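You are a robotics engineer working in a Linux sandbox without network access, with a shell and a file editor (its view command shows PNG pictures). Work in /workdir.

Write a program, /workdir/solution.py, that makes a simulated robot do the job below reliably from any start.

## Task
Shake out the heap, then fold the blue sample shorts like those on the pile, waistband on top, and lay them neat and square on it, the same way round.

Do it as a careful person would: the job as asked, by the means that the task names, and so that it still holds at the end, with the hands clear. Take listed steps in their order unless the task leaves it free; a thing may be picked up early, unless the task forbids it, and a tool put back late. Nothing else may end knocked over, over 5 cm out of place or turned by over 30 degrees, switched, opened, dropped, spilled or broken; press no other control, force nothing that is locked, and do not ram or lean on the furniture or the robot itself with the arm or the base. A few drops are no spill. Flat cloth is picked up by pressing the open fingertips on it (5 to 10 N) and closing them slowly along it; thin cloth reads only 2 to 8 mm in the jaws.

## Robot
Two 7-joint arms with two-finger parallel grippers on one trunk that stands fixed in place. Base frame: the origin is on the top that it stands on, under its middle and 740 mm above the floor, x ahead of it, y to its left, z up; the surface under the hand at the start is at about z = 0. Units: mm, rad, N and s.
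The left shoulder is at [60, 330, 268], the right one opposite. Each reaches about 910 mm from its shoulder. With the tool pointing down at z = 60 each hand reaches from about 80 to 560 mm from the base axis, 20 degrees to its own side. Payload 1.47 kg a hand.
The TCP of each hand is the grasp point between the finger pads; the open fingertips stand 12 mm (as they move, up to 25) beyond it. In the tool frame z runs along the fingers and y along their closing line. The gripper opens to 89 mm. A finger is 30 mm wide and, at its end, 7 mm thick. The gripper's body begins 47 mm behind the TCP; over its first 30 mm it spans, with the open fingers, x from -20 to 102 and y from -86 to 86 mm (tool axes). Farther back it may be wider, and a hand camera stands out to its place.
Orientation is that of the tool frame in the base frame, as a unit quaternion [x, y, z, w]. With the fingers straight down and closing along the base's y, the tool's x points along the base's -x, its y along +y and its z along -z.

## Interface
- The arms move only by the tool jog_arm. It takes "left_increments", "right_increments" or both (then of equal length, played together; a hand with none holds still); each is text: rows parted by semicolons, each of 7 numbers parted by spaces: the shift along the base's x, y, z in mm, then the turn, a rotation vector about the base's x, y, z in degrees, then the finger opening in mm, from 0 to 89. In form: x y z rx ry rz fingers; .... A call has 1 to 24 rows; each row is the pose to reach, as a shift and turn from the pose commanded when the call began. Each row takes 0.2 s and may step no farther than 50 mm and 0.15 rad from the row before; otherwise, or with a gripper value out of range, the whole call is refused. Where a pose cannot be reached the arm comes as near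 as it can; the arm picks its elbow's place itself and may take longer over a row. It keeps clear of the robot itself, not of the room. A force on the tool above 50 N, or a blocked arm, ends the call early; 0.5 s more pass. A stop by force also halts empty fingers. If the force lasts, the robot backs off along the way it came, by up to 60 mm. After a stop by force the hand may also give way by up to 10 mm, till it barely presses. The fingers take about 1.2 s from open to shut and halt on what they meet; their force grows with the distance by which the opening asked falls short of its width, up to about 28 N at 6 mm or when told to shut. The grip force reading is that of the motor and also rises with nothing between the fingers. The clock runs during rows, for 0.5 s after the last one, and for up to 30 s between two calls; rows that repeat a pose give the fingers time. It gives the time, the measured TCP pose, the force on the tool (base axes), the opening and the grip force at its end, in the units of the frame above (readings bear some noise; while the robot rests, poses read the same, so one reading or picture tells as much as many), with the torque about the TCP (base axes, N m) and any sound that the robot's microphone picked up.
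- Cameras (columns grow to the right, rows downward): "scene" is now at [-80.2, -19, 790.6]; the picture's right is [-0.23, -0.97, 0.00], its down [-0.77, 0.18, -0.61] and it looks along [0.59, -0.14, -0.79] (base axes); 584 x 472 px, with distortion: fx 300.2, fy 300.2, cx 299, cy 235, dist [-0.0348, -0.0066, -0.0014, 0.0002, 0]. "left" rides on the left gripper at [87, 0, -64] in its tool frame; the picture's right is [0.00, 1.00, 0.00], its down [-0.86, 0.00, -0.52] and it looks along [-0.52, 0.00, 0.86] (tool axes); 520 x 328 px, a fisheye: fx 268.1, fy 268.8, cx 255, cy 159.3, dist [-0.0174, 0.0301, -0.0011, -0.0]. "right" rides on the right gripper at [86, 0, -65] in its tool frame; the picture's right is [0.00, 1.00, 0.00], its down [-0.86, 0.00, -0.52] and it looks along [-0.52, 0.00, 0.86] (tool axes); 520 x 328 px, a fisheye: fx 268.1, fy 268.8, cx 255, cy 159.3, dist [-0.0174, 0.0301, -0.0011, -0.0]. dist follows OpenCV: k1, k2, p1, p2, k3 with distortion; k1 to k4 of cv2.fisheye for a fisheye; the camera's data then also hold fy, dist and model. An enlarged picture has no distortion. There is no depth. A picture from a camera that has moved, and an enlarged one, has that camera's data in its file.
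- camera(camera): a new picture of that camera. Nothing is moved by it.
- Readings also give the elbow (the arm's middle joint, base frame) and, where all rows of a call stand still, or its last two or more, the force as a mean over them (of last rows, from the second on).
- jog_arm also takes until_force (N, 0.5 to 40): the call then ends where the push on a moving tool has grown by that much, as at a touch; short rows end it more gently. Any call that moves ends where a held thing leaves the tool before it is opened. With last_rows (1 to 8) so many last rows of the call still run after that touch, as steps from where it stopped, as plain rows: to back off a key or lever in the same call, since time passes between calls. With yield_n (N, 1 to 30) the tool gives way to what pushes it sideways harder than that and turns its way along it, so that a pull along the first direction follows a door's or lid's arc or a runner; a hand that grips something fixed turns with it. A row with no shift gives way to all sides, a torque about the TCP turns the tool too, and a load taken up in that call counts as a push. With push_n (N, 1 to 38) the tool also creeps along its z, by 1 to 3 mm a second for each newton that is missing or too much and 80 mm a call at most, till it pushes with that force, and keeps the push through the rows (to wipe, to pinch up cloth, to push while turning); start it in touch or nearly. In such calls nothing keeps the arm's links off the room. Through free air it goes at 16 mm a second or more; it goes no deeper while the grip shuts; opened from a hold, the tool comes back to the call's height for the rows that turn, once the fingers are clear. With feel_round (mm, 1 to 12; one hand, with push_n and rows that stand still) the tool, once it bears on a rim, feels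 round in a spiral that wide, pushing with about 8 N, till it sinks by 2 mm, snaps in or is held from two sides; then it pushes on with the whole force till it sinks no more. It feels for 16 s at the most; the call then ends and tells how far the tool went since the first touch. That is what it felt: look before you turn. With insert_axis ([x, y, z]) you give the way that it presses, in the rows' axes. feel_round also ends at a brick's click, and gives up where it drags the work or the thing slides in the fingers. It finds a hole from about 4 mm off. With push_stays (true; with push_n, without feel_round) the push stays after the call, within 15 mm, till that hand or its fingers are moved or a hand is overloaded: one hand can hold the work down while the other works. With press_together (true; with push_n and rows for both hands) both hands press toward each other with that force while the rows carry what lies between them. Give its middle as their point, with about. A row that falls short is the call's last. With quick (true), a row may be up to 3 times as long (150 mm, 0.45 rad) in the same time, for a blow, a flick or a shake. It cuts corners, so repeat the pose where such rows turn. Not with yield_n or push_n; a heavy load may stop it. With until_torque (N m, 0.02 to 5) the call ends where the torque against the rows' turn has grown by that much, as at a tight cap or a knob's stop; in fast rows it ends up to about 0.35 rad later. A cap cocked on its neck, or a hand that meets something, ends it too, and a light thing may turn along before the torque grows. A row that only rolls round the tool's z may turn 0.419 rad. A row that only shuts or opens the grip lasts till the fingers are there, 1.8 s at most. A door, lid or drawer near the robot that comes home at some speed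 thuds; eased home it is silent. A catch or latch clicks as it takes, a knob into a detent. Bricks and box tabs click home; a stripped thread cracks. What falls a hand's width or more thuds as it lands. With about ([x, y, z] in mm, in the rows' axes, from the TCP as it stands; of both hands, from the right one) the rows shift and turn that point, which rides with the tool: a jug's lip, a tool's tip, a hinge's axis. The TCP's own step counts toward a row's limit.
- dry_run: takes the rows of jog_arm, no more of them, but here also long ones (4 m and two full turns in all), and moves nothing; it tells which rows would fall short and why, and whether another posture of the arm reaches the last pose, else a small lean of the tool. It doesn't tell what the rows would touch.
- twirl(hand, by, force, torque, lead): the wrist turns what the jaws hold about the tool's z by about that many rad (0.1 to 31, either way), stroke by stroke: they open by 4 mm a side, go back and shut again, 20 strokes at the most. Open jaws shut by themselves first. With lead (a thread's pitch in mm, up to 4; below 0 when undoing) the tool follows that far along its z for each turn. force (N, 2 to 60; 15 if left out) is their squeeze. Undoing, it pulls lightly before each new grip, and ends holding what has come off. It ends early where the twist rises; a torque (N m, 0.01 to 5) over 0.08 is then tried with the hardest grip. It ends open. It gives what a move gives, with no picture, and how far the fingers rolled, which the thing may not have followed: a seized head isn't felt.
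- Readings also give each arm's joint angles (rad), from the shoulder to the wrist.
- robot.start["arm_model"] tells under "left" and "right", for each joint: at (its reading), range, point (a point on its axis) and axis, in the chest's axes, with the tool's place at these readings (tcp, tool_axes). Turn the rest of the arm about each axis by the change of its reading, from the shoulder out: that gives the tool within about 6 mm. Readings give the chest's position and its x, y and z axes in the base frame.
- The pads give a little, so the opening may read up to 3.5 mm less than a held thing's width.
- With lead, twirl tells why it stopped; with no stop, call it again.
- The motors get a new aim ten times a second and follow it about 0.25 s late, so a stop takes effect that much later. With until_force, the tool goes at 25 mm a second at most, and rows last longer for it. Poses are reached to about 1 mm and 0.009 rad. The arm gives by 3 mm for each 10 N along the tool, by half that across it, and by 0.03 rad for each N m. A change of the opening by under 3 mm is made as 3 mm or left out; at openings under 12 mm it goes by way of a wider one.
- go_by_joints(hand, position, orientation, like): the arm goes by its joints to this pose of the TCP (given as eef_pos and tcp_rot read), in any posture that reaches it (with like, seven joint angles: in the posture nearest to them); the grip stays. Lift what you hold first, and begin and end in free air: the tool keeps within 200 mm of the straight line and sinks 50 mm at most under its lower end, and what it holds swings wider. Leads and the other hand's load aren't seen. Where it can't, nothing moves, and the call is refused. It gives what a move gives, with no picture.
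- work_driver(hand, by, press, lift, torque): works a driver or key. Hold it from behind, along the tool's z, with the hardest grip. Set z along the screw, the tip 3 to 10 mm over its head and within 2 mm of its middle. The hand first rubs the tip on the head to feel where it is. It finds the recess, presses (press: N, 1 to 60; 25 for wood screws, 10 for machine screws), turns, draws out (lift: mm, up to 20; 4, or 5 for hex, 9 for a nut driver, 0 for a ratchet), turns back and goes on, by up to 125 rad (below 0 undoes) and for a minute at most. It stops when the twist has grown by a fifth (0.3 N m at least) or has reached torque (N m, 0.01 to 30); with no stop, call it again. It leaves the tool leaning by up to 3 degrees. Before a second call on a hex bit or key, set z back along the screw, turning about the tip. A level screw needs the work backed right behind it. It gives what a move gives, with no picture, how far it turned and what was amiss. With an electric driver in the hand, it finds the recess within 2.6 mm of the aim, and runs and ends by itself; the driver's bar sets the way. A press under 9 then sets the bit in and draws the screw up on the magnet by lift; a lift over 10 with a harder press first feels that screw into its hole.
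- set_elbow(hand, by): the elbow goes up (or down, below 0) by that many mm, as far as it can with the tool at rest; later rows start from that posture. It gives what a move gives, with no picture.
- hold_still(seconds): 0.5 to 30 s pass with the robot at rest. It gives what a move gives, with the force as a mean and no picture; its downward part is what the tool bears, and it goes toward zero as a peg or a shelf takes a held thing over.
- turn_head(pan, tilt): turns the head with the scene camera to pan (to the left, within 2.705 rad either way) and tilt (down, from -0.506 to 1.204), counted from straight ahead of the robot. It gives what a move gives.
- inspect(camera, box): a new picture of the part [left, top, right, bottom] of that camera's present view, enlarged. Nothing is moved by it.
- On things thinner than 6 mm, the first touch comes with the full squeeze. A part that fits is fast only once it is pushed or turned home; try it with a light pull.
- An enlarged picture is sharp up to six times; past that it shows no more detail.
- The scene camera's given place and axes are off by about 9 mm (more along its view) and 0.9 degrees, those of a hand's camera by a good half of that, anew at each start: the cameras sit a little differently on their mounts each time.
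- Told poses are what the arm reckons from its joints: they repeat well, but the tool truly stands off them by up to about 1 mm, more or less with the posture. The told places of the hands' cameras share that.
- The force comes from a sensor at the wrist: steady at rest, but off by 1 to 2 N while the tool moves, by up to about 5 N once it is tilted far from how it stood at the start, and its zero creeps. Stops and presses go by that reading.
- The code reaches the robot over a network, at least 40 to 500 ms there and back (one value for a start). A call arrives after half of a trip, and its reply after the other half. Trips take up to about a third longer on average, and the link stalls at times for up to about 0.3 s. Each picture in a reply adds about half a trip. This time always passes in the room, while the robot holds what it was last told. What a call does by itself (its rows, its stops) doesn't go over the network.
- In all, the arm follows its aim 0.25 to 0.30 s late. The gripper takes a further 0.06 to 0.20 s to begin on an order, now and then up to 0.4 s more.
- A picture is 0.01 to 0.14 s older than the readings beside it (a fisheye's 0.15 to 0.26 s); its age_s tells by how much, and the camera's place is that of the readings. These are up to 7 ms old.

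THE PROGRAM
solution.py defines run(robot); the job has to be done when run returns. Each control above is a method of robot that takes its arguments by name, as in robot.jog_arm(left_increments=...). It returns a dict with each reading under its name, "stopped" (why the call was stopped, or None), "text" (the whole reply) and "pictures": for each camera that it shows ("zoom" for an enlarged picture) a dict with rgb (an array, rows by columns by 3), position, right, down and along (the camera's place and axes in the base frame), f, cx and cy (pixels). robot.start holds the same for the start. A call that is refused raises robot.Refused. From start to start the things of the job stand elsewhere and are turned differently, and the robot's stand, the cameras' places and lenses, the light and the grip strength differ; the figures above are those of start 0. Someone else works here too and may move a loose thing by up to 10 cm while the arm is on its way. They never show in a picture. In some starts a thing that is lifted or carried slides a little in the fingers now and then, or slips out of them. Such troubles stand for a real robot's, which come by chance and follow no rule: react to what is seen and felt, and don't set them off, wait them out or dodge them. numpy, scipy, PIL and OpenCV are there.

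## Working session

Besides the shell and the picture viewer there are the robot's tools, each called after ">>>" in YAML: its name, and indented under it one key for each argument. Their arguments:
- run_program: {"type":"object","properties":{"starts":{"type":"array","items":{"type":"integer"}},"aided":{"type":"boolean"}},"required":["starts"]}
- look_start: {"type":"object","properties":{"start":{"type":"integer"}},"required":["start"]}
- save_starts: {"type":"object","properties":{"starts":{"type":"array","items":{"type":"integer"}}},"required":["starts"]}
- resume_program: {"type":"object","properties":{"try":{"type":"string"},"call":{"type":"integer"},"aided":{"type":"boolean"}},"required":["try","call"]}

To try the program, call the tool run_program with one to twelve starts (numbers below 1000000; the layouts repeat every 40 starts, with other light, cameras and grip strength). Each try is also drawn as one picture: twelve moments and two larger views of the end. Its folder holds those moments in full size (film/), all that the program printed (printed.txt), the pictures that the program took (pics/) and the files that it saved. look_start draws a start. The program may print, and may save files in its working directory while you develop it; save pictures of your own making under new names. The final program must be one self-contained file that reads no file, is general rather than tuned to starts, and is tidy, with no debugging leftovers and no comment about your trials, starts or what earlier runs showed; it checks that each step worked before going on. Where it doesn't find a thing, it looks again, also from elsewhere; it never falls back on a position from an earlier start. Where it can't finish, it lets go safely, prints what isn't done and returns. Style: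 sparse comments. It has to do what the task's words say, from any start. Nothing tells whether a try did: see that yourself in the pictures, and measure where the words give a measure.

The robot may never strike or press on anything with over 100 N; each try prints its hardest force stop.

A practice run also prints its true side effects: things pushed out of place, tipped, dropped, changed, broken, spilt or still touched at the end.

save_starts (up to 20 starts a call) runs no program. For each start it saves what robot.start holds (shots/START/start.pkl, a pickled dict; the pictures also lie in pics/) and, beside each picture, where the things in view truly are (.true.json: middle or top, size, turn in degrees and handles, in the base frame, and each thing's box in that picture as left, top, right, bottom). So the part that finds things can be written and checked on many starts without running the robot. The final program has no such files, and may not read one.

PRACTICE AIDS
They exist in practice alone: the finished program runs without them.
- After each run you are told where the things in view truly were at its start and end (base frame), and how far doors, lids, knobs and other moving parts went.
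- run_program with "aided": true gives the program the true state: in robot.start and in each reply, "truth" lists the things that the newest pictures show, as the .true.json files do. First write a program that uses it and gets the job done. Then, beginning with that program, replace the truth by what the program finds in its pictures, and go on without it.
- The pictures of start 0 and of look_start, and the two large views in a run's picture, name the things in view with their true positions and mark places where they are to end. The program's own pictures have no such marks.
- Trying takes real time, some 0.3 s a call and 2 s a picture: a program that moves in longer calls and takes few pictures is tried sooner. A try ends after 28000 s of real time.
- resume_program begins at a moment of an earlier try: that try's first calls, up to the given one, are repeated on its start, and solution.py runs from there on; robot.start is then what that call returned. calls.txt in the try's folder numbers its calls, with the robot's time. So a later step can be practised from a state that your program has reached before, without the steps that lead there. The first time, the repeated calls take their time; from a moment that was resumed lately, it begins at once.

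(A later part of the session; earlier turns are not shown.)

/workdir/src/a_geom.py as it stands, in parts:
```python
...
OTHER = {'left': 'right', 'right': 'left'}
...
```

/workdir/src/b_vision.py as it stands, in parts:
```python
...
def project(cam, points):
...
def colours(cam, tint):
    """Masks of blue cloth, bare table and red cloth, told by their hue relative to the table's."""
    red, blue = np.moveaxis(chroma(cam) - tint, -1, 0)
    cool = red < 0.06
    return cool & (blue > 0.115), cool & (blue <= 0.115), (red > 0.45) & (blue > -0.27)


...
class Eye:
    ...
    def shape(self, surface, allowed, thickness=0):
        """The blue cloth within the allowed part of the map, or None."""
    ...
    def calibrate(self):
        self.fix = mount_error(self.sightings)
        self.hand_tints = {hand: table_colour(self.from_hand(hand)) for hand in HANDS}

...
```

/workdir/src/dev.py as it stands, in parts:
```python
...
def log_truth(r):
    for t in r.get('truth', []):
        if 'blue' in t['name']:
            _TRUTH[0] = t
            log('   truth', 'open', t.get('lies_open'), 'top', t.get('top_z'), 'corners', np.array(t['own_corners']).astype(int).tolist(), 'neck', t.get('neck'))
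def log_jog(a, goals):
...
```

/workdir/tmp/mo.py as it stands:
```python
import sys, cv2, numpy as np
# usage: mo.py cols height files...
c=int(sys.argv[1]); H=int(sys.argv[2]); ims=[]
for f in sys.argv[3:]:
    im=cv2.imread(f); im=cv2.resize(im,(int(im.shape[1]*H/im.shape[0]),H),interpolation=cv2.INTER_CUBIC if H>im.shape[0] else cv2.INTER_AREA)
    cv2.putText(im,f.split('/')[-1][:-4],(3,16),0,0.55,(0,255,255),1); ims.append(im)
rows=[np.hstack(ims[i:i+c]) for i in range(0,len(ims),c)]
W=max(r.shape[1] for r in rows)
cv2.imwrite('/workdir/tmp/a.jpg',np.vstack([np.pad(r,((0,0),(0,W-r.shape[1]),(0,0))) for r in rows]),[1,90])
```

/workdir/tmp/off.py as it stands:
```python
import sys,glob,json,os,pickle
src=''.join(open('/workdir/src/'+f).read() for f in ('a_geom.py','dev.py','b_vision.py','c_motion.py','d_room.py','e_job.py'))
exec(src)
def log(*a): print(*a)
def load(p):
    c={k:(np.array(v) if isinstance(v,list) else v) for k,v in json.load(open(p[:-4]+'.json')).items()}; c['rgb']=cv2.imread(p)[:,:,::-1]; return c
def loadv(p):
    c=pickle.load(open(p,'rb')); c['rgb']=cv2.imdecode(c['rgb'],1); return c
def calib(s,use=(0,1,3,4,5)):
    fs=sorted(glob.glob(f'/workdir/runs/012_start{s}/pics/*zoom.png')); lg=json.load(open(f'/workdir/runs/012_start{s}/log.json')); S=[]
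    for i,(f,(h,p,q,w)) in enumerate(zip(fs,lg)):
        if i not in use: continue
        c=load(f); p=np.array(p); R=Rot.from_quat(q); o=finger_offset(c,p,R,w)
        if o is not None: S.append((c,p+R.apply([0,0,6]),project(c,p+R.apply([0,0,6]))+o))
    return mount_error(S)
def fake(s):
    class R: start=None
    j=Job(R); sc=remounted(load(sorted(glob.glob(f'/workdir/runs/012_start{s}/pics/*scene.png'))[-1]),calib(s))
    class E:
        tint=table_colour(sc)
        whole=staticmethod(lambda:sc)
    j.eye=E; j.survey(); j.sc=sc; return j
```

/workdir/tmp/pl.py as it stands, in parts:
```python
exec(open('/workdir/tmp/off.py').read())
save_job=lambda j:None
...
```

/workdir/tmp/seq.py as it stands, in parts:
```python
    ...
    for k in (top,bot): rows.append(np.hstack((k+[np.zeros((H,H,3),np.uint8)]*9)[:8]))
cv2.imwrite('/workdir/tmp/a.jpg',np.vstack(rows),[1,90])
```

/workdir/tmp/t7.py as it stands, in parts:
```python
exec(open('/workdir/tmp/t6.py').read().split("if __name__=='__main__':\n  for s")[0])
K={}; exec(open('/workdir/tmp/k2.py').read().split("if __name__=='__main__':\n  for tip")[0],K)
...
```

```bash
cd /workdir; for d in $(ls -d runs/035_start* | sort -t t -k3 -n); do echo "== $d"; grep -E "^(STEP|RETRY|take|HANG|TIP|CATCH|BOTTOM|AIDED|BLOCKED)" $d/log.txt | sed -E 's/np.int64//g; s/ +/ /g' | cut -c1-170; done
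```

```text
== runs/035_start80
STEP open_out after call 17 t 17.1
take one 0.29
RETRY the cloth slipped out of the fingers
STEP open_out after call 28 t 39.0
take one 0.36
HANG -H 518 23 300 476
TIP right L 522 est-true H [-13. 43. -3.] second W [-136. -5. 41.] motion [[-9, -9, 0], [2, -22, 0], [6, -1, 1]]
CATCH 14 w 0.0 g 21.7
TIP right L 518 est-true H [-10. 38. 1.] second W [-135. -1. 40.] motion [[-5, 12, 0], [-4, 7, 0], [0, 2, 0]]
CATCH 20 w 0.0 g 22.1
TIP right L 522 est-true H [-8. 36. -3.] second W [-136. 11. 40.] motion [[-6, 15, 0], [-4, 10, 0], [-2, 3, 0]]
CATCH 28 w 0.0 g 22.7
RETRY the hanging tip could not be caught
STEP open_out after call 79 t 104.3
== runs/035_start82
STEP open_out after call 17 t 18.5
take one 0.27
HANG -- 458 192 58 307
TIP right L 438 est-true H [ 7. -6. 26.] second W [ 69. 30. 156.] motion [[-11, 14, 3], [2, -10, -1], [-6, 3, 1]]
CATCH 14 w 0.0 g 19.5
TIP right L 462 est-true H [ 19. -10. 3.] second W [ 71. 26. 157.] motion [[1, -18, -1], [6, -17, -2], [2, -1, -1]]
CATCH 20 w 2.4 g 6.1
HANG H- 424 45 224 35 283
HANG H- 52 531 512 347
TIP left L 530 est-true H [ -6. -66. 1.] second W [ 70. -79. 16.] motion [[4, -2, -1], [23, 1, -1], [-10, -9, -1]]
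AIDED
CATCH 14 w 8.0 g 18.8
HANG HH 479 45 34 365 361
BOTTOM 519 [(350), (340), (355), (350), (335)]
== runs/035_start83
STEP open_out after call 17 t 18.1
take one 0.26
HANG -- 80 448 360 160
TIP left L 454 est-true H [-15. -34. -2.] second W [-63. -68. 92.] motion [[-5, 5, 0], [9, 3, 1], [3, 3, 0]]
CATCH 14 w 0.0 g 0.1
TIP left L 454 est-true H [-13. -26. -1.] second W [-68. -62. 93.] motion [[2, 0, 0], [0, 2, 1], [0, 0, 0]]
CATCH 20 w 1.9 g 27.8
HANG -H 410 86 48 279 60
HANG -H 562 34 381 536
TIP right L 554 est-true H [-4. 18. 8.] second W [-62. 1. 24.] motion [[-5, 17, 1], [14, 10, 2], [7, 1, 1]]
CATCH 14 w 3.2 g 28.0
HANG HH 480 15 53 371 306
BOTTOM 544 [(295), (360), (365), (340), (355)]
HANG H- 22 508 467 304
TIP left L 506 est-true H [-27. 10. 1.] second W [-73. 52. 40.] motion [[-20, 4, 0], [14, 5, 1], [-21, -5, 1]]
CATCH 14 w 1.6 g 9.8
HANG HH 469 15 -8 315 314
BOTTOM 494 [(285), (290), (290), (310), (365)]
== runs/035_start85
STEP open_out after call 17 t 16.4
take one 0.29
BLOCKED wall right [475. -95. 730.]
RETRY the hands did not get where they should
STEP open_out after call 31 t 41.2
take one 0.24
BLOCKED wall right [475. -95. 730.]
RETRY the hands did not get where they should
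STEP open_out after call 44 t 64.4
take one 0.24
HANG W- 374 281 92 4
BLOCKED wall right [ 411. -275. 399.]
TIP left L 386 est-true H [ 27. 123. -15.] second H [-56. -2. 91.] motion [[6, -15, 3], [13, -14, 3], [8, -5, 1]]
CATCH 14 w 3.6 g 7.9
HANG WH 351 41 276 58 12
== runs/035_start89
STEP open_out after call 17 t 18.9
take one 0.29
HANG -- 245 304 282 260
BLOCKED wall right [ 365. -259. 483.]
TIP left L 302 est-true H [ 2. -13. 11.] second W [40. 50. 21.] motion [[-35, -4, 1], [7, -2, 1], [-33, -13, 3]]
CATCH 14 w 2.4 g 25.9
HANG -H 275 244 23 274 252
HANG -H 518 22 308 468
TIP right L 514 est-true H [-8. 71. 7.] second W [105. 14. 46.] motion [[-36, 17, 3], [7, 50, 1], [-3, 45, 1]]
AIDED
CATCH 14 w 2.0 g 26.0
BLOCKED wall right [ 430. -218. 610.]
RETRY the hands did not get where they should
STEP open_out after call 62 t 99.1
== runs/035_start92
STEP open_out after call 17 t 18.9
take one 0.28
HANG -W 229 387 217 46
TIP right L 390 est-true H [23. 24. 2.] second H [139. 50. 161.] motion [[-5, 21, 1], [13, -7, -2], [5, 2, -1]]
CATCH 14 w 1.9 g 7.4
HANG HW 352 260 28 231 46
HANG H- 543 20 362 510
TIP left L 546 est-true H [-5. 8. -1.] second W [21. 55. 33.] motion [[5, -4, 0], [10, 14, 1], [-14, -7, 0]]
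CATCH 14 w 3.0 g 10.2
HANG HH 480 31 27 375 366
BOTTOM 531 [(350), (330), (330), (325), (325)]
HANG -H 18 561 515 351
TIP right L 562 est-true H [-12. 3. 0.] second W [ -70. -138. 45.] motion [[-18, 8, 1], [-19, 3, 0], [-2, -3, 0]]
CATCH 14 w 3.0 g 13.0
HANG HH 479 29 8 356 361
BOTTOM 557 [(365), (350), (350), (350), (355)]
== runs/035_start94
STEP open_out after call 17 t 17.9
take one 0.29
HANG -- 240 299 284 248
TIP left L 298 est-true H [8. 5. 6.] second W [-19. 72. 14.] motion [[2, 4, 0], [3, 1, 0], [0, 0, 0]]
CATCH 14 w 2.9 g 9.0
HANG -H 273 240 20 272 236
HANG -H 521 27 348 483
TIP right L 530 est-true H [ 8. 56. -7.] second W [-76. 55. 34.] motion [[-3, 1, 0], [-21, 11, 0], [7, -1, 1]]
CATCH 14 w 0.0 g 22.6
TIP right L 526 est-true H [16. 42. -3.] second W [-74. 54. 36.] motion [[7, -1, 0], [4, 1, 0], [4, 1, 0]]
CATCH 20 w 2.0 g 27.9
HANG HH 479 44 22 283 379
BOTTOM 509 [(275), (370), (345), (330), (275)]
HANG H- 28 570 530 369
TIP left L 546 est-true H [25. 7. 24.] second W [123. -89. 41.] motion [[-10, -13, 2], [15, 24, -2], [5, 11, -1]]
CATCH 14 w 2.9 g 13.5
HANG HH 479 52 30 372 391
BOTTOM 537 [(340), (340), (340), (325), (280)]
== runs/035_start102
STEP open_out after call 17 t 18.1
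take one 0.29
HANG -- 400 133 248 369
TIP left L 394 est-true H [ 1. -0. 4.] second W [23. 94. 28.] motion [[-2, 4, -1], [15, -3, 0], [4, 1, 0]]
CATCH 14 w 2.1 g 28.4
HANG -H 363 29 121 227 317
HANG -H 27 540 514 362
TIP right L 538 est-true H [ -3. -14. 5.] second W [-134. 1. 31.] motion [[15, -6, 2], [8, -6, 1], [1, -3, 0]]
CATCH 14 w 2.4 g 27.9
HANG HH 480 30 55 311 361
BOTTOM 525 [(455), (425), (390), (360), (355)]
HANG H- 537 26 298 471
TIP left L 530 est-true H [2. 9. 6.] second W [-52. 122. 62.] motion [[17, 11, 1], [8, 0, 0], [-1, -1, 0]]
CATCH 14 w 3.3 g 9.5
HANG -H 480 35 62 313 299
BOTTOM 517 [(325), (320), (320), (330), (345)]
HANG -H 25 517 461 290
TIP right L 514 est-true H [ 6. -13. 6.] second W [-143. -24. 56.] motion [[6, -31, 0], [12, -4, 0], [-1, 8, 0]]
CATCH 14 w 2.1 g 8.2
HANG HH 477 35 35 358 301
BOTTOM 502 [(355), (370), (395), (420), (360)]
== runs/035_start109
STEP open_out after call 17 t 16.0
take one 0.29
HANG -- 383 200 281 363
TIP right L 374 est-true H [ 5. -4. 9.] second W [ 14. -93. 20.] motion [[4, -14, -2], [1, 3, 1], [-1, -5, -1]]
CATCH 14 w 7.2 g 18.3
HANG H- 341 13 196 282 311
HANG H- 23 524 496 350
TIP left L 562 est-true H [ 132. -135. -36.] second W [ 76. -103. 29.] motion [[-1, -19, 0], [-10, -20, 0], [-6, -4, 1]]
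AIDED
CATCH 14 w 0.0 g 0.1
TIP left L 558 est-true H [ 138. -119. -32.] second W [ 74. -95. 29.] motion [[0, 10, 0], [-5, -4, 0], [1, -1, -1]]
AIDED
CATCH 20 w 0.8 g 0.1
HANG H- 480 15 484 515 372
BOTTOM 509 [(0), (0), (0), (0), (0)]
HANG H- 461 697 726 728
RETRY the shorts do not hang in view
STEP open_out after call 88 t 111.5
== runs/035_start113
STEP open_out after call 17 t 17.2
take one 0.26
HANG -- 474 222 51 322
TIP left L 470 est-true H [ 2. -1. 3.] second W [ 87. 22. 151.] motion [[-2, 6, 0], [2, -5, -1], [-5, 0, 0]]
CATCH 14 w 2.8 g 8.9
HANG -H 431 24 105 19 262
HANG -H 20 542 524 356
TIP right L 534 est-true H [10. 17. 10.] second W [ 80. -83. 21.] motion [[-8, 12, 2], [1, 7, 1], [4, 2, 0]]
CATCH 14 w 3.2 g 7.8
HANG HH 479 24 28 370 380
BOTTOM 526 [(355), (330), (310), (310), (305)]
HANG H- 549 25 337 519
TIP left L 550 est-true H [ -7. -52. -1.] second W [ 85. -72. 31.] motion [[-15, -22, 0], [-15, -19, 0], [0, -3, -1]]
CATCH 14 w 2.0 g 28.3
HANG HH 479 44 29 374 372
BOTTOM 541 [(355), (330), (325), (335), (335)]
== runs/035_start115
STEP open_out after call 17 t 17.2
take one 0.29
HANG -- 230 247 200 204
TIP left L 242 est-true H [-2. -6. 5.] second H [85. 21. 18.] motion [[3, 13, 2], [1, -6, 0], [3, 2, 0]]
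CATCH 14 w 2.1 g 9.2
HANG -W 204 264 36 -4 114
HANG -H 537 16 349 513
TIP right L 522 est-true H [10. 6. 16.] second W [ 73. -46. 19.] motion [[4, -10, -1], [25, -6, -2], [5, 9, 0]]
CATCH 14 w 0.0 g 20.3
TIP right L 522 est-true H [10. 34. 14.] second W [ 81. -34. 19.] motion [[10, 23, -1], [16, 35, -1], [-1, 1, -1]]
CATCH 20 w 0.0 g 20.1
TIP right L 526 est-true H [ 4. 33. 11.] second W [ 81. -38. 21.] motion [[3, 19, 0], [11, 30, 0], [1, 2, 0]]
CATCH 28 w 0.0 g 22.5
RETRY the hanging tip could not be caught
STEP open_out after call 85 t 107.1
== runs/035_start116
STEP open_out after call 17 t 17.5
take one 0.28
HANG -- 473 207 46 329
TIP right L 470 est-true H [-14. -4. 2.] second W [-88. -58. 143.] motion [[-2, 13, 0], [1, -13, 0], [-1, 7, 0]]
CATCH 14 w 2.9 g 7.6
HANG H- 435 24 120 46 263
HANG H- 25 525 507 359
TIP left L 522 est-true H [-2. -3. 2.] second W [-48. 112. 16.] motion [[18, 10, -1], [7, 5, -1], [3, 3, -1]]
CATCH 14 w 2.4 g 27.7
HANG HH 479 24 32 374 375
BOTTOM 518 [(365), (360), (380), (365), (375)]
HANG -H 555 23 348 526
TIP right L 550 est-true H [ -3. -24. 5.] second W [-99. -37. 32.] motion [[7, -9, 0], [21, -36, -1], [-6, 2, 0]]
CATCH 14 w 2.4 g 27.2
HANG HH 480 8 32 369 357
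BOTTOM 543 [(380), (345), (355), (345), (370)]
```

```bash
cd /workdir; cat > tmp/tv.py <<'E'
exec(open('/workdir/tmp/off.py').read())
dec=lambda c:{**c,'rgb':cv2.imdecode(c['rgb'],1)}
def gett(f):
    d=pickle.load(open(f,'rb')); d['views']=[(dec(c),t) for c,t in d['views']]; return d
def draw(d,tip,name=''):
    row=[]
    for c,t in d['views']:
        hand=c.get('model')=='fisheye'
        m=colours(c,d['hand_tints'][OTHER[d['holder']]] if hand else d['tint'])[0]
        im=c['rgb'][...,::-1].copy(); im=np.clip(im*150./max(60,np.percentile(im,70)),0,255).astype(np.uint8)
        cs,_=cv2.findContours(m.astype(np.uint8),cv2.RETR_LIST,cv2.CHAIN_APPROX_NONE); cv2.drawContours(im,cs,-1,(0,255,0),1)
        if t:
            for i,p in enumerate(t['own_corners']): cv2.circle(im,tuple(int(v) for v in project(c,p)),3,(0,0,255) if i<2 else (255,0,255),-1)
        if tip is not None: cv2.circle(im,tuple(int(v) for v in project(c,tip)),6,(0,255,255),2)
        if hand: im=im[::-1,::-1]
        im=cv2.resize(im,(int(im.shape[1]*280/im.shape[0]),280),interpolation=cv2.INTER_AREA); im=np.pad(im[:,:444],((0,0),(0,max(0,444-im.shape[1])),(0,0)))
        row.append(im)
    row=np.hstack((row+[row[0]*0]*4)[:4]).copy(); cv2.putText(row,name,(3,18),0,0.6,(0,255,255),2); return row
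if __name__=='__main__':
    rows=[]
    for a in sys.argv[1:]:
        r,k=a.split(':'); f=sorted(glob.glob(f'/workdir/runs/{r}/v*_tip.pkl'))[int(k)]; d=gett(f); rows.append(draw(d,d['tip'],a))
    cv2.imwrite('/workdir/tmp/a.jpg',np.vstack(rows),[1,90])
E
python3 tmp/tv.py 035_start80:0 035_start82:2 035_start94:1 035_start109:1 035_start115:2 035_start113:2
```

```text
(no output)
```

View /workdir/tmp/a.jpg

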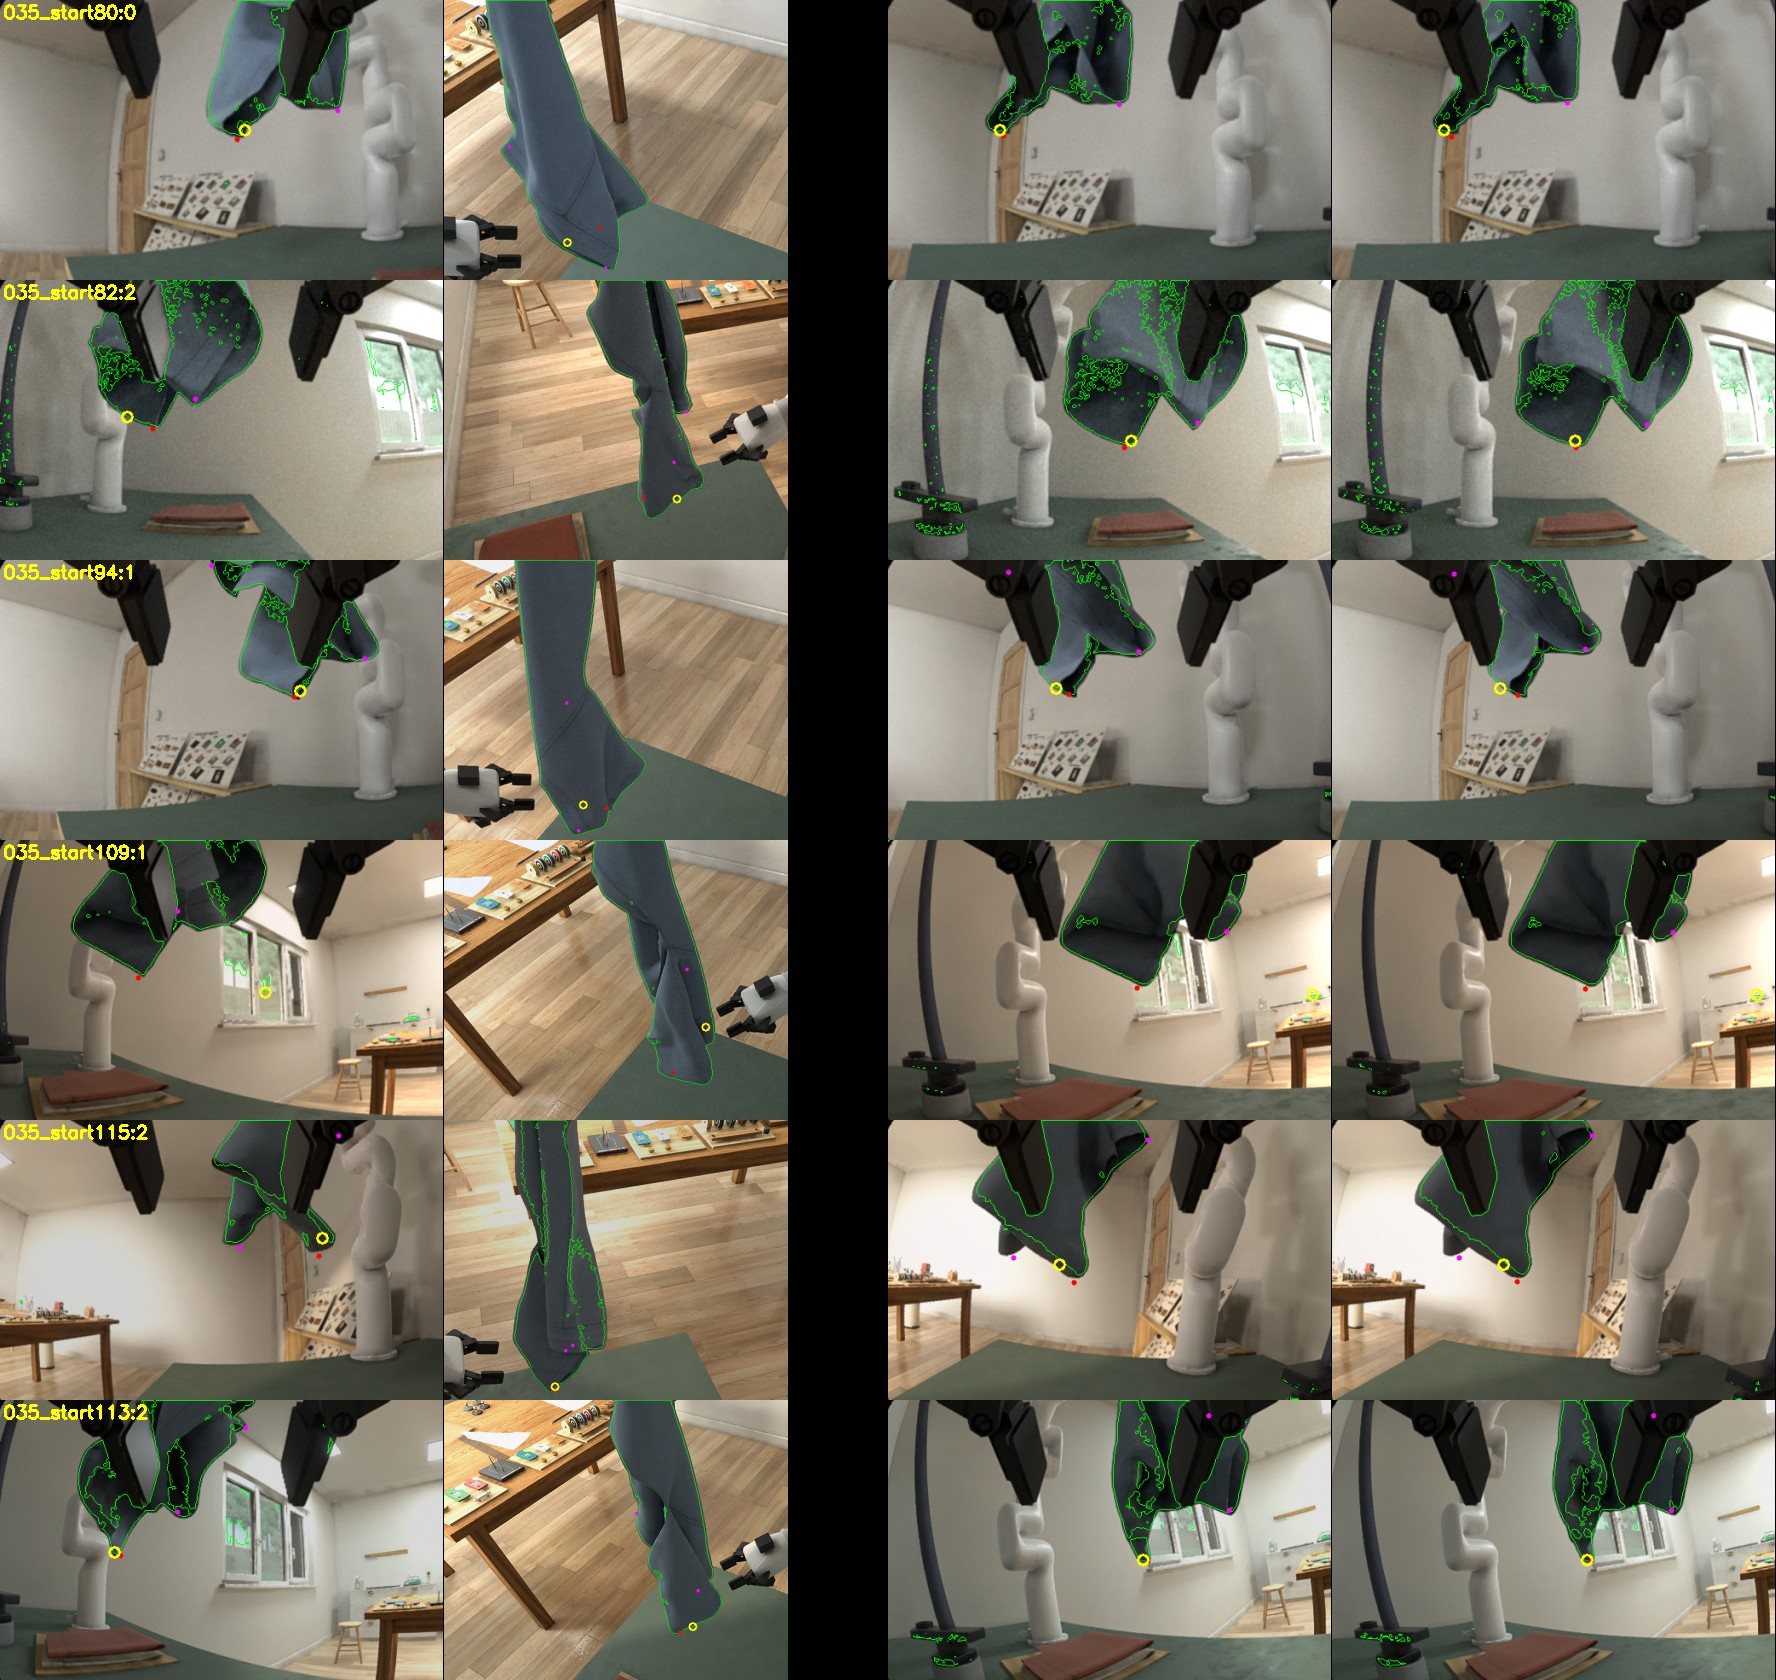

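```bash
cd /workdir; for d in runs/035_start*; do echo $d $(grep table $d/log.txt | head -1 | cut -c1-60) $(grep -E "^r t" $d/log.txt | grep -oE "el-?[0-9]+" | cut -c3- | sort -n | tail -3 | tr '\n' ' '); done; grep -vE "truth" runs/035_start80/log.txt | sed -n 8,32p | cut -c1-190;  grep -vE "truth" runs/035_start89/log.txt | sed -n 14,60p | cut -c1-190
```

```text
runs/035_start102 table [ 560. -388. 0.] 90.0 760.0 pile [315. 146. 0.] 1 -172 -170 -165
runs/035_start109 table [ 775. -123. 0.] 135.0 789.1311678041873 pile [213. -139 -136 -135
runs/035_start113 table [ 810. -156. 0.] 135.0 793.3738084913065 pile [206. -134 -116 -115
runs/035_start115 table [ 560. -388. 0.] 90.0 760.0 pile [312. 157. 0.] 9 -156 -145 -145
runs/035_start116 table [ 562. -388. 0.] 90.0 761.9999999999999 pile [308. -179 -171 -103
runs/035_start80 table [ 810. -158. 0.] 135.0 790.5453813665605 pile [237. -151 -151 -146
runs/035_start82 table [ 560. -386. 0.] 90.0 759.9999999999999 pile [373. -179 -171 -171
runs/035_start83 table [ 560. -390. 0.] 90.0 760.0 pile [301. 150. 0.] 8 -184 -182 -179
runs/035_start85 table [ 847. -123. 0.] 135.0 794.7880220536796 pile [286. -140 -139 -134
runs/035_start89 table [ 851. -121. 0.] 135.0 794.7880220536797 pile [254. -131 -125 -125
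runs/035_start92 table [ 811. -157. 0.] 135.0 787.7169542418142 pile [198. -132 -125 -124
runs/035_start94 table [ 807. -159. 0.] 135.0 787.7169542418143 pile [184. -130 -129 -129
fix [-5. -4. -6.] [-1. -3. 12.] 6
table [ 810. -158.    0.] 135.0 790.5453813665605 pile [237. 113.   0.] 152.07516691644878 1.469497496839196
STEP open_out after call 17 t 17.1
take one 0.29
r t21.6 [ 542. -288.   70.] err [-0.  1. -0.] face 79 [0. 0.] F [-0.  0.  0.] w 44.0 g 0.1 q -0.1 0.3 0.2 2.2 -0.1 0.7 -1.2 el-230 32s
r t22.7 [ 542. -288.   30.] err [ 0. -0.  0.] face 79 [0. 0.] F [ 0. -0.  0.] w 44.0 g 0.0 q -0.1 0.4 0.2 2.2 -0.1 0.6 -1.2 el-246 38s
r t31.0 [ 543. -288.   30.] err [ 1.  0. -3.] face 79 [0. 0.] F [-2.  0.  7.] w 2.4 g 3.6 q -0.1 0.4 0.2 2.2 -0.1 0.6 -1.2 el-248 100s
r t32.7 [ 544. -288.   27.] err [ 0. -1. -0.] face 78 [0. 0.] F [-0. -0.  5.] w 1.5 g 28.0 q -0.1 0.4 0.2 2.2 -0.1 0.6 -1.2 el-247 114s
r t34.1 [ 544. -288.  220.] err [-2.  0. -2.] face 78 [0. 0.] F [-0.  0.  0.] w 1.5 g 27.3 q -0.1 0.1 0.2 2.0 -0.0 1.1 -1.3 el-188 126s
arrange 1 Non [445. -50.   0.] 0.0
r t35.5 [445. -50. 730.] err [  64. -158. -340.] face 22 [6. 8.] F [-0.  0.  1.] w 0.0 g 22.8 q -0.1 -0.2 0.3 1.8 0.2 1.4 -0.2 el-152 139s
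    ['stopped in row 4 (right hand): the held thing left the tool; the commanded pose is now the measured one']
RETRY the cloth slipped out of the fingers
l t37.2 [450. 420. 379.] err [ 0.  0. -0.] face 13 [0. 0.] F [-0.  0.  0.] w 50.0 g 0.0 q -0.1 -0.3 -0.1 1.9 -0.0 1.5 0.0 el-591 146s
r t37.2 [ 510. -208.  390.] err [ 0.  0. -0.] face 22 [6. 8.] F [ 0. -0.  0.] w 50.0 g 0.1 q -0.1 -0.1 0.3 1.8 0.2 1.4 -0.2 el-152 146s
l t39.0 [450. 420. 380.] err [-0.  0.  0.] face 13 [0. 0.] F [-0.  0. -0.] w 88.8 g 0.0 q -0.1 -0.3 -0.1 1.9 -0.0 1.5 0.0 el-591 149s
r t39.0 [ 640. -440.  380.] err [-0. -0.  1.] face -11 [ 3. -0.] F [0. 0. 0.] w 88.8 g 0.0 q -0.2 0.4 0.1 1.1 -0.0 1.6 0.0 el-229 149s
STEP open_out after call 28 t 39.0
take one 0.36
r t41.8 [ 624. -279.   70.] err [-0.  1. -1.] face -63 [-0. -0.] F [ 0. -0.  0.] w 44.0 g 0.1 q 0.1 0.5 0.0 1.8 -0.0 0.8 1.2 el-281 155s
r t42.9 [ 624. -279.   30.] err [ 0. -0.  0.] face -64 [-0. -0.] F [-0.  0.  1.] w 44.0 g 0.2 q 0.1 0.6 0.0 1.8 -0.0 0.7 1.2 el-294 160s
r t47.0 [ 625. -279.   30.] err [ 2. -1. -0.] face -64 [-0. -0.] F [-1. -1.  7.] w 5.2 g 18.3 q 0.1 0.6 0.0 1.8 -0.0 0.7 1.2 el-295 191s
r t48.4 [ 627. -280.  220.] err [-2.  1. -4.] face -64 [0. 0.] F [0. 0. 0.] w 4.1 g 27.9 q 0.1 0.3 0.0 1.6 -0.0 1.2 1.2 el-248 204s
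arrange 1 Non [445. -50.   0.] 0.0
r t51.2 [445. -50. 730.] err [-1.  0. -0.] face -90 [40. 29.] F [ 0. -0. -1.] w 4.1 g 28.2 q 0.2 -0.1 0.3 1.1 0.1 1.4 2.1 el-152 225s
l t34.8 [581. -54.  33.] err [ 1. -0. -2.] face -108 [ 0. -0.] F [-1.  1.  7.] w 7.7 g 12.4 q 0.4 0.8 0.3 1.4 -0.2 0.9 -1.1 el-625 128s
l t37.1 [582. -55.  31.] err [-0.  0. -0.] face -108 [ 1. -0.] F [ 0. -1.  6.] w 7.3 g 14.5 q 0.4 0.8 0.3 1.4 -0.2 0.9 -1.1 el-625 153s
l t38.7 [582. -54. 220.] err [-0.  0. -5.] face -108 [ 1. -0.] F [ 0. -0. -0.] w 4.0 g 7.7 q 0.4 0.7 0.3 1.2 -0.2 1.3 -1.1 el-612 168s
arrange 2 Non [430. -80.   0.] 0.0
l t42.8 [430. -80. 730.] err [-1.  1. -0.] face 90 [ 37. -41.] F [ 1. -0.  0.] w 4.0 g 6.2 q 0.6 0.0 0.3 1.0 0.0 1.2 2.4 el-552 196s
r t44.9 [ 490. -310.  300.] err [-0.  0. -1.] face -90 [-8. 70.] F [ 1. -0.  3.] w 66.0 g 0.0 q -0.4 0.2 -0.1 1.9 1.0 1.8 0.9 el-125 208s
l t47.8 [430. -79. 730.] err [ 0. -0.  0.] face 90 [ 37. -41.] F [ 1. -1. -0.] w 4.0 g 6.2 q 0.6 0.0 0.3 1.0 -0.0 1.2 2.4 el-551 232s
HANG -- 245 304 282 260
r t50.6 [ 495. -259.  470.] err [-0.  0.  1.] face -90 [-15.  68.] F [-0. -0.  2.] w 66.0 g 0.2 q -0.3 0.1 -0.0 1.6 1.1 2.1 1.4 el-125 251s
BLOCKED wall right [ 365. -259.  483.]
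TIP left L 302 est-true H [  2. -13.  11.] second W [40. 50. 21.] motion [[-35, -4, 1], [7, -2, 1], [-33, -13, 3]]
r t54.6 [ 468. -152.  442.] err [ 0. -0. -1.] face -90 [-24.  60.] F [ 0. -0.  2.] w 66.0 g 0.0 q -0.2 0.1 0.1 1.7 1.0 1.9 1.6 el-131 278s
r t58.1 [ 468. -152.  440.] err [-0.  0. -0.] face -90 [-23.  60.] F [ 0. -0.  2.] w 2.4 g 25.9 q -0.2 0.1 0.1 1.7 1.0 1.9 1.6 el-131 300s
CATCH 14 w 2.4 g 25.9
l t60.1 [430.  58. 520.] err [0. 0. 1.] face 90 [ 4. -3.] F [ 0. -1. -1.] w 4.0 g 5.6 q 0.5 0.1 0.2 1.1 -0.0 1.9 2.2 el-569 313s
r t60.1 [ 430. -218.  520.] err [0. 0. 1.] face -90 [-7. -2.] F [ 0.  2. -0.] w 2.4 g 26.0 q 0.1 0.1 0.2 1.1 -0.0 2.1 1.9 el-146 313s
HANG -H 275 244 23 274 252
r t62.3 [430. -80. 730.] err [-1. -0. -1.] face -90 [33. 23.] F [ 0.  1. -0.] w 2.4 g 25.8 q 0.2 0.0 0.4 0.7 -0.0 1.7 2.2 el-145 344s
l t62.3 [430.  30. 509.] err [-0.  0.  0.] face 90 [  0. -70.] F [ 1. -2.  2.] w 3.5 g 5.7 q 0.4 -0.3 -0.2 2.0 1.2 1.2 1.6 el-545 344s
l t64.3 [430.  30. 510.] err [ 0. -0. -0.] face 90 [  0. -70.] F [ 1. -2.  2.] w 66.0 g 0.0 q 0.4 -0.3 -0.2 2.0 1.2 1.2 1.6 el-545 362s
l t66.4 [490. 150. 300.] err [-1. -1.  0.] face 90 [  0. -70.] F [ 1. -1.  1.] w 66.0 g 0.1 q 0.3 -0.0 -0.4 2.2 1.2 1.4 1.0 el-590 378s
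r t70.9 [430. -80. 729.] err [ 0. -0. -0.] face -90 [33. 23.] F [ 0.  1. -0.] w 2.4 g 25.9 q 0.1 0.0 0.5 0.7 -0.0 1.7 2.2 el-144 424s
HANG -H 518 22 308 468
l t74.1 [495.  99. 249.] err [ 0.  1. -0.] face 90 [  0. -70.] F [ 0. -1.  2.] w 66.0 g 0.1 q 0.4 0.1 -0.3 2.2 1.4 1.3 0.9 el-599 447s
l t76.8 [365.  99. 246.] err [ 0.  0. -1.] face 90 [ -0. -70.] F [ 0. -1.  2.] w 66.0 g 0.0 q 0.4 -0.4 -0.3 2.7 1.3 1.2 0.9 el-548 464s
TIP right L 514 est-true H [-8. 71.  7.] second W [105.  14.  46.] motion [[-36, 17, 3], [7, 50, 1], [-3, 45, 1]]
AIDED
l t80.2 [410. -54. 222.] err [-0. -0.  1.] face 90 [ -0. -70.] F [ 0. -1.  1.] w 66.0 g 0.0 q 0.6 0.0 -0.1 2.4 1.7 1.0 0.8 el-568 483s
l t83.2 [410. -54. 223.] err [ 0.  0. -0.] face 90 [  0. -70.] F [ 0. -1.  2.] w 2.0 g 26.0 q 0.6 0.0 -0.1 2.4 1.7 1.0 0.8 el-568 498s
CATCH 14 w 2.0 g 26.0
BLOCKED wall right [ 430. -218.  610.]
RETRY the hands did not get where they should
l t84.8 [410. -54. 222.] err [0. 0. 0.] face 90 [  0. -70.] F [ 0. -1.  1.] w 49.9 g 0.1 q 0.6 0.0 -0.1 2.4 1.7 1.0 0.8 el-568 505s
l t87.2 [450. 420. 380.] err [0. 0. 1.] face 13 [-0. -0.] F [0. 0. 0.] w 88.9 g 0.1 q 0.2 -0.3 -0.4 1.9 -0.1 1.5 0.1 el-555 517s
r t88.1 [430. -80. 729.] err [ 0. -0.  0.] face -90 [33. 23.] F [ 0.  0. -0.] w 2.4 g 25.3 q 0.1 0.0 0.5 0.7 -0.0 1.7 2.2 el-146 521s
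arrange 1 Non [ 430. -155.    0.] 0.0
r t93.8 [ 430. -155.  244.] err [-1.  1.  1.] face 25 [-16.  -7.] F [-0.  0.  1.] w 2.4 g 25.9 q 0.0 0.0 0.4 1.9 -0.0 1.5 0.0 el-145 554s
r t95.1 [ 430. -155.  110.] err [ 1. -0.  1.] face 25 [-2. -1.] F [-0.  0.  1.] w 2.4 g 25.8 q 0.0 0.0 0.4 2.4 -0.0 0.8 0.0 el-140 563s
l t96.9 [450. 420. 380.] err [ 0. -0.  0.] face 13 [-0.  0.] F [ 0. -0.  0.] w 49.9 g 0.2 q 0.2 -0.3 -0.4 1.9 -0.1 1.5 0.1 el-555 574s
r t96.9 [ 431. -156.  111.] err [ 0. -0. -2.] face 25 [-3. -1.] F [-0.  0.  0.] w 49.9 g 0.0 q 0.0 0.0 0.4 2.4 -0.0 0.8 0.0 el-140 574s
l t99.1 [450. 420. 380.] err [ 0.  0. -1.] face 13 [-0. -0.] F [ 0. -0.  0.] w 88.9 g 0.0 q 0.2 -0.3 -0.4 1.9 -0.1 1.5 0.1 el-555 587s
r t99.1 [ 640. -440.  380.] err [-1. -1.  0.] face -11 [ 3. -0.] F [-0.  0.  1.] w 88.9 g 0.1 q -0.3 0.4 0.2 1.1 -0.1 1.6 0.0 el-172 587s
STEP open_out after call 62 t 99.1
Traceback (most recent call last):
  File "solution.py", line 1544, in run
    job.work()
    ~~~~~~~~^^
```

```bash
cd /workdir; python3 tmp/mo.py 6 200 $(ls runs/035_start{80,82,83,94,109,113,115}/v*_at.jpg)
```

```text
(no output)
```

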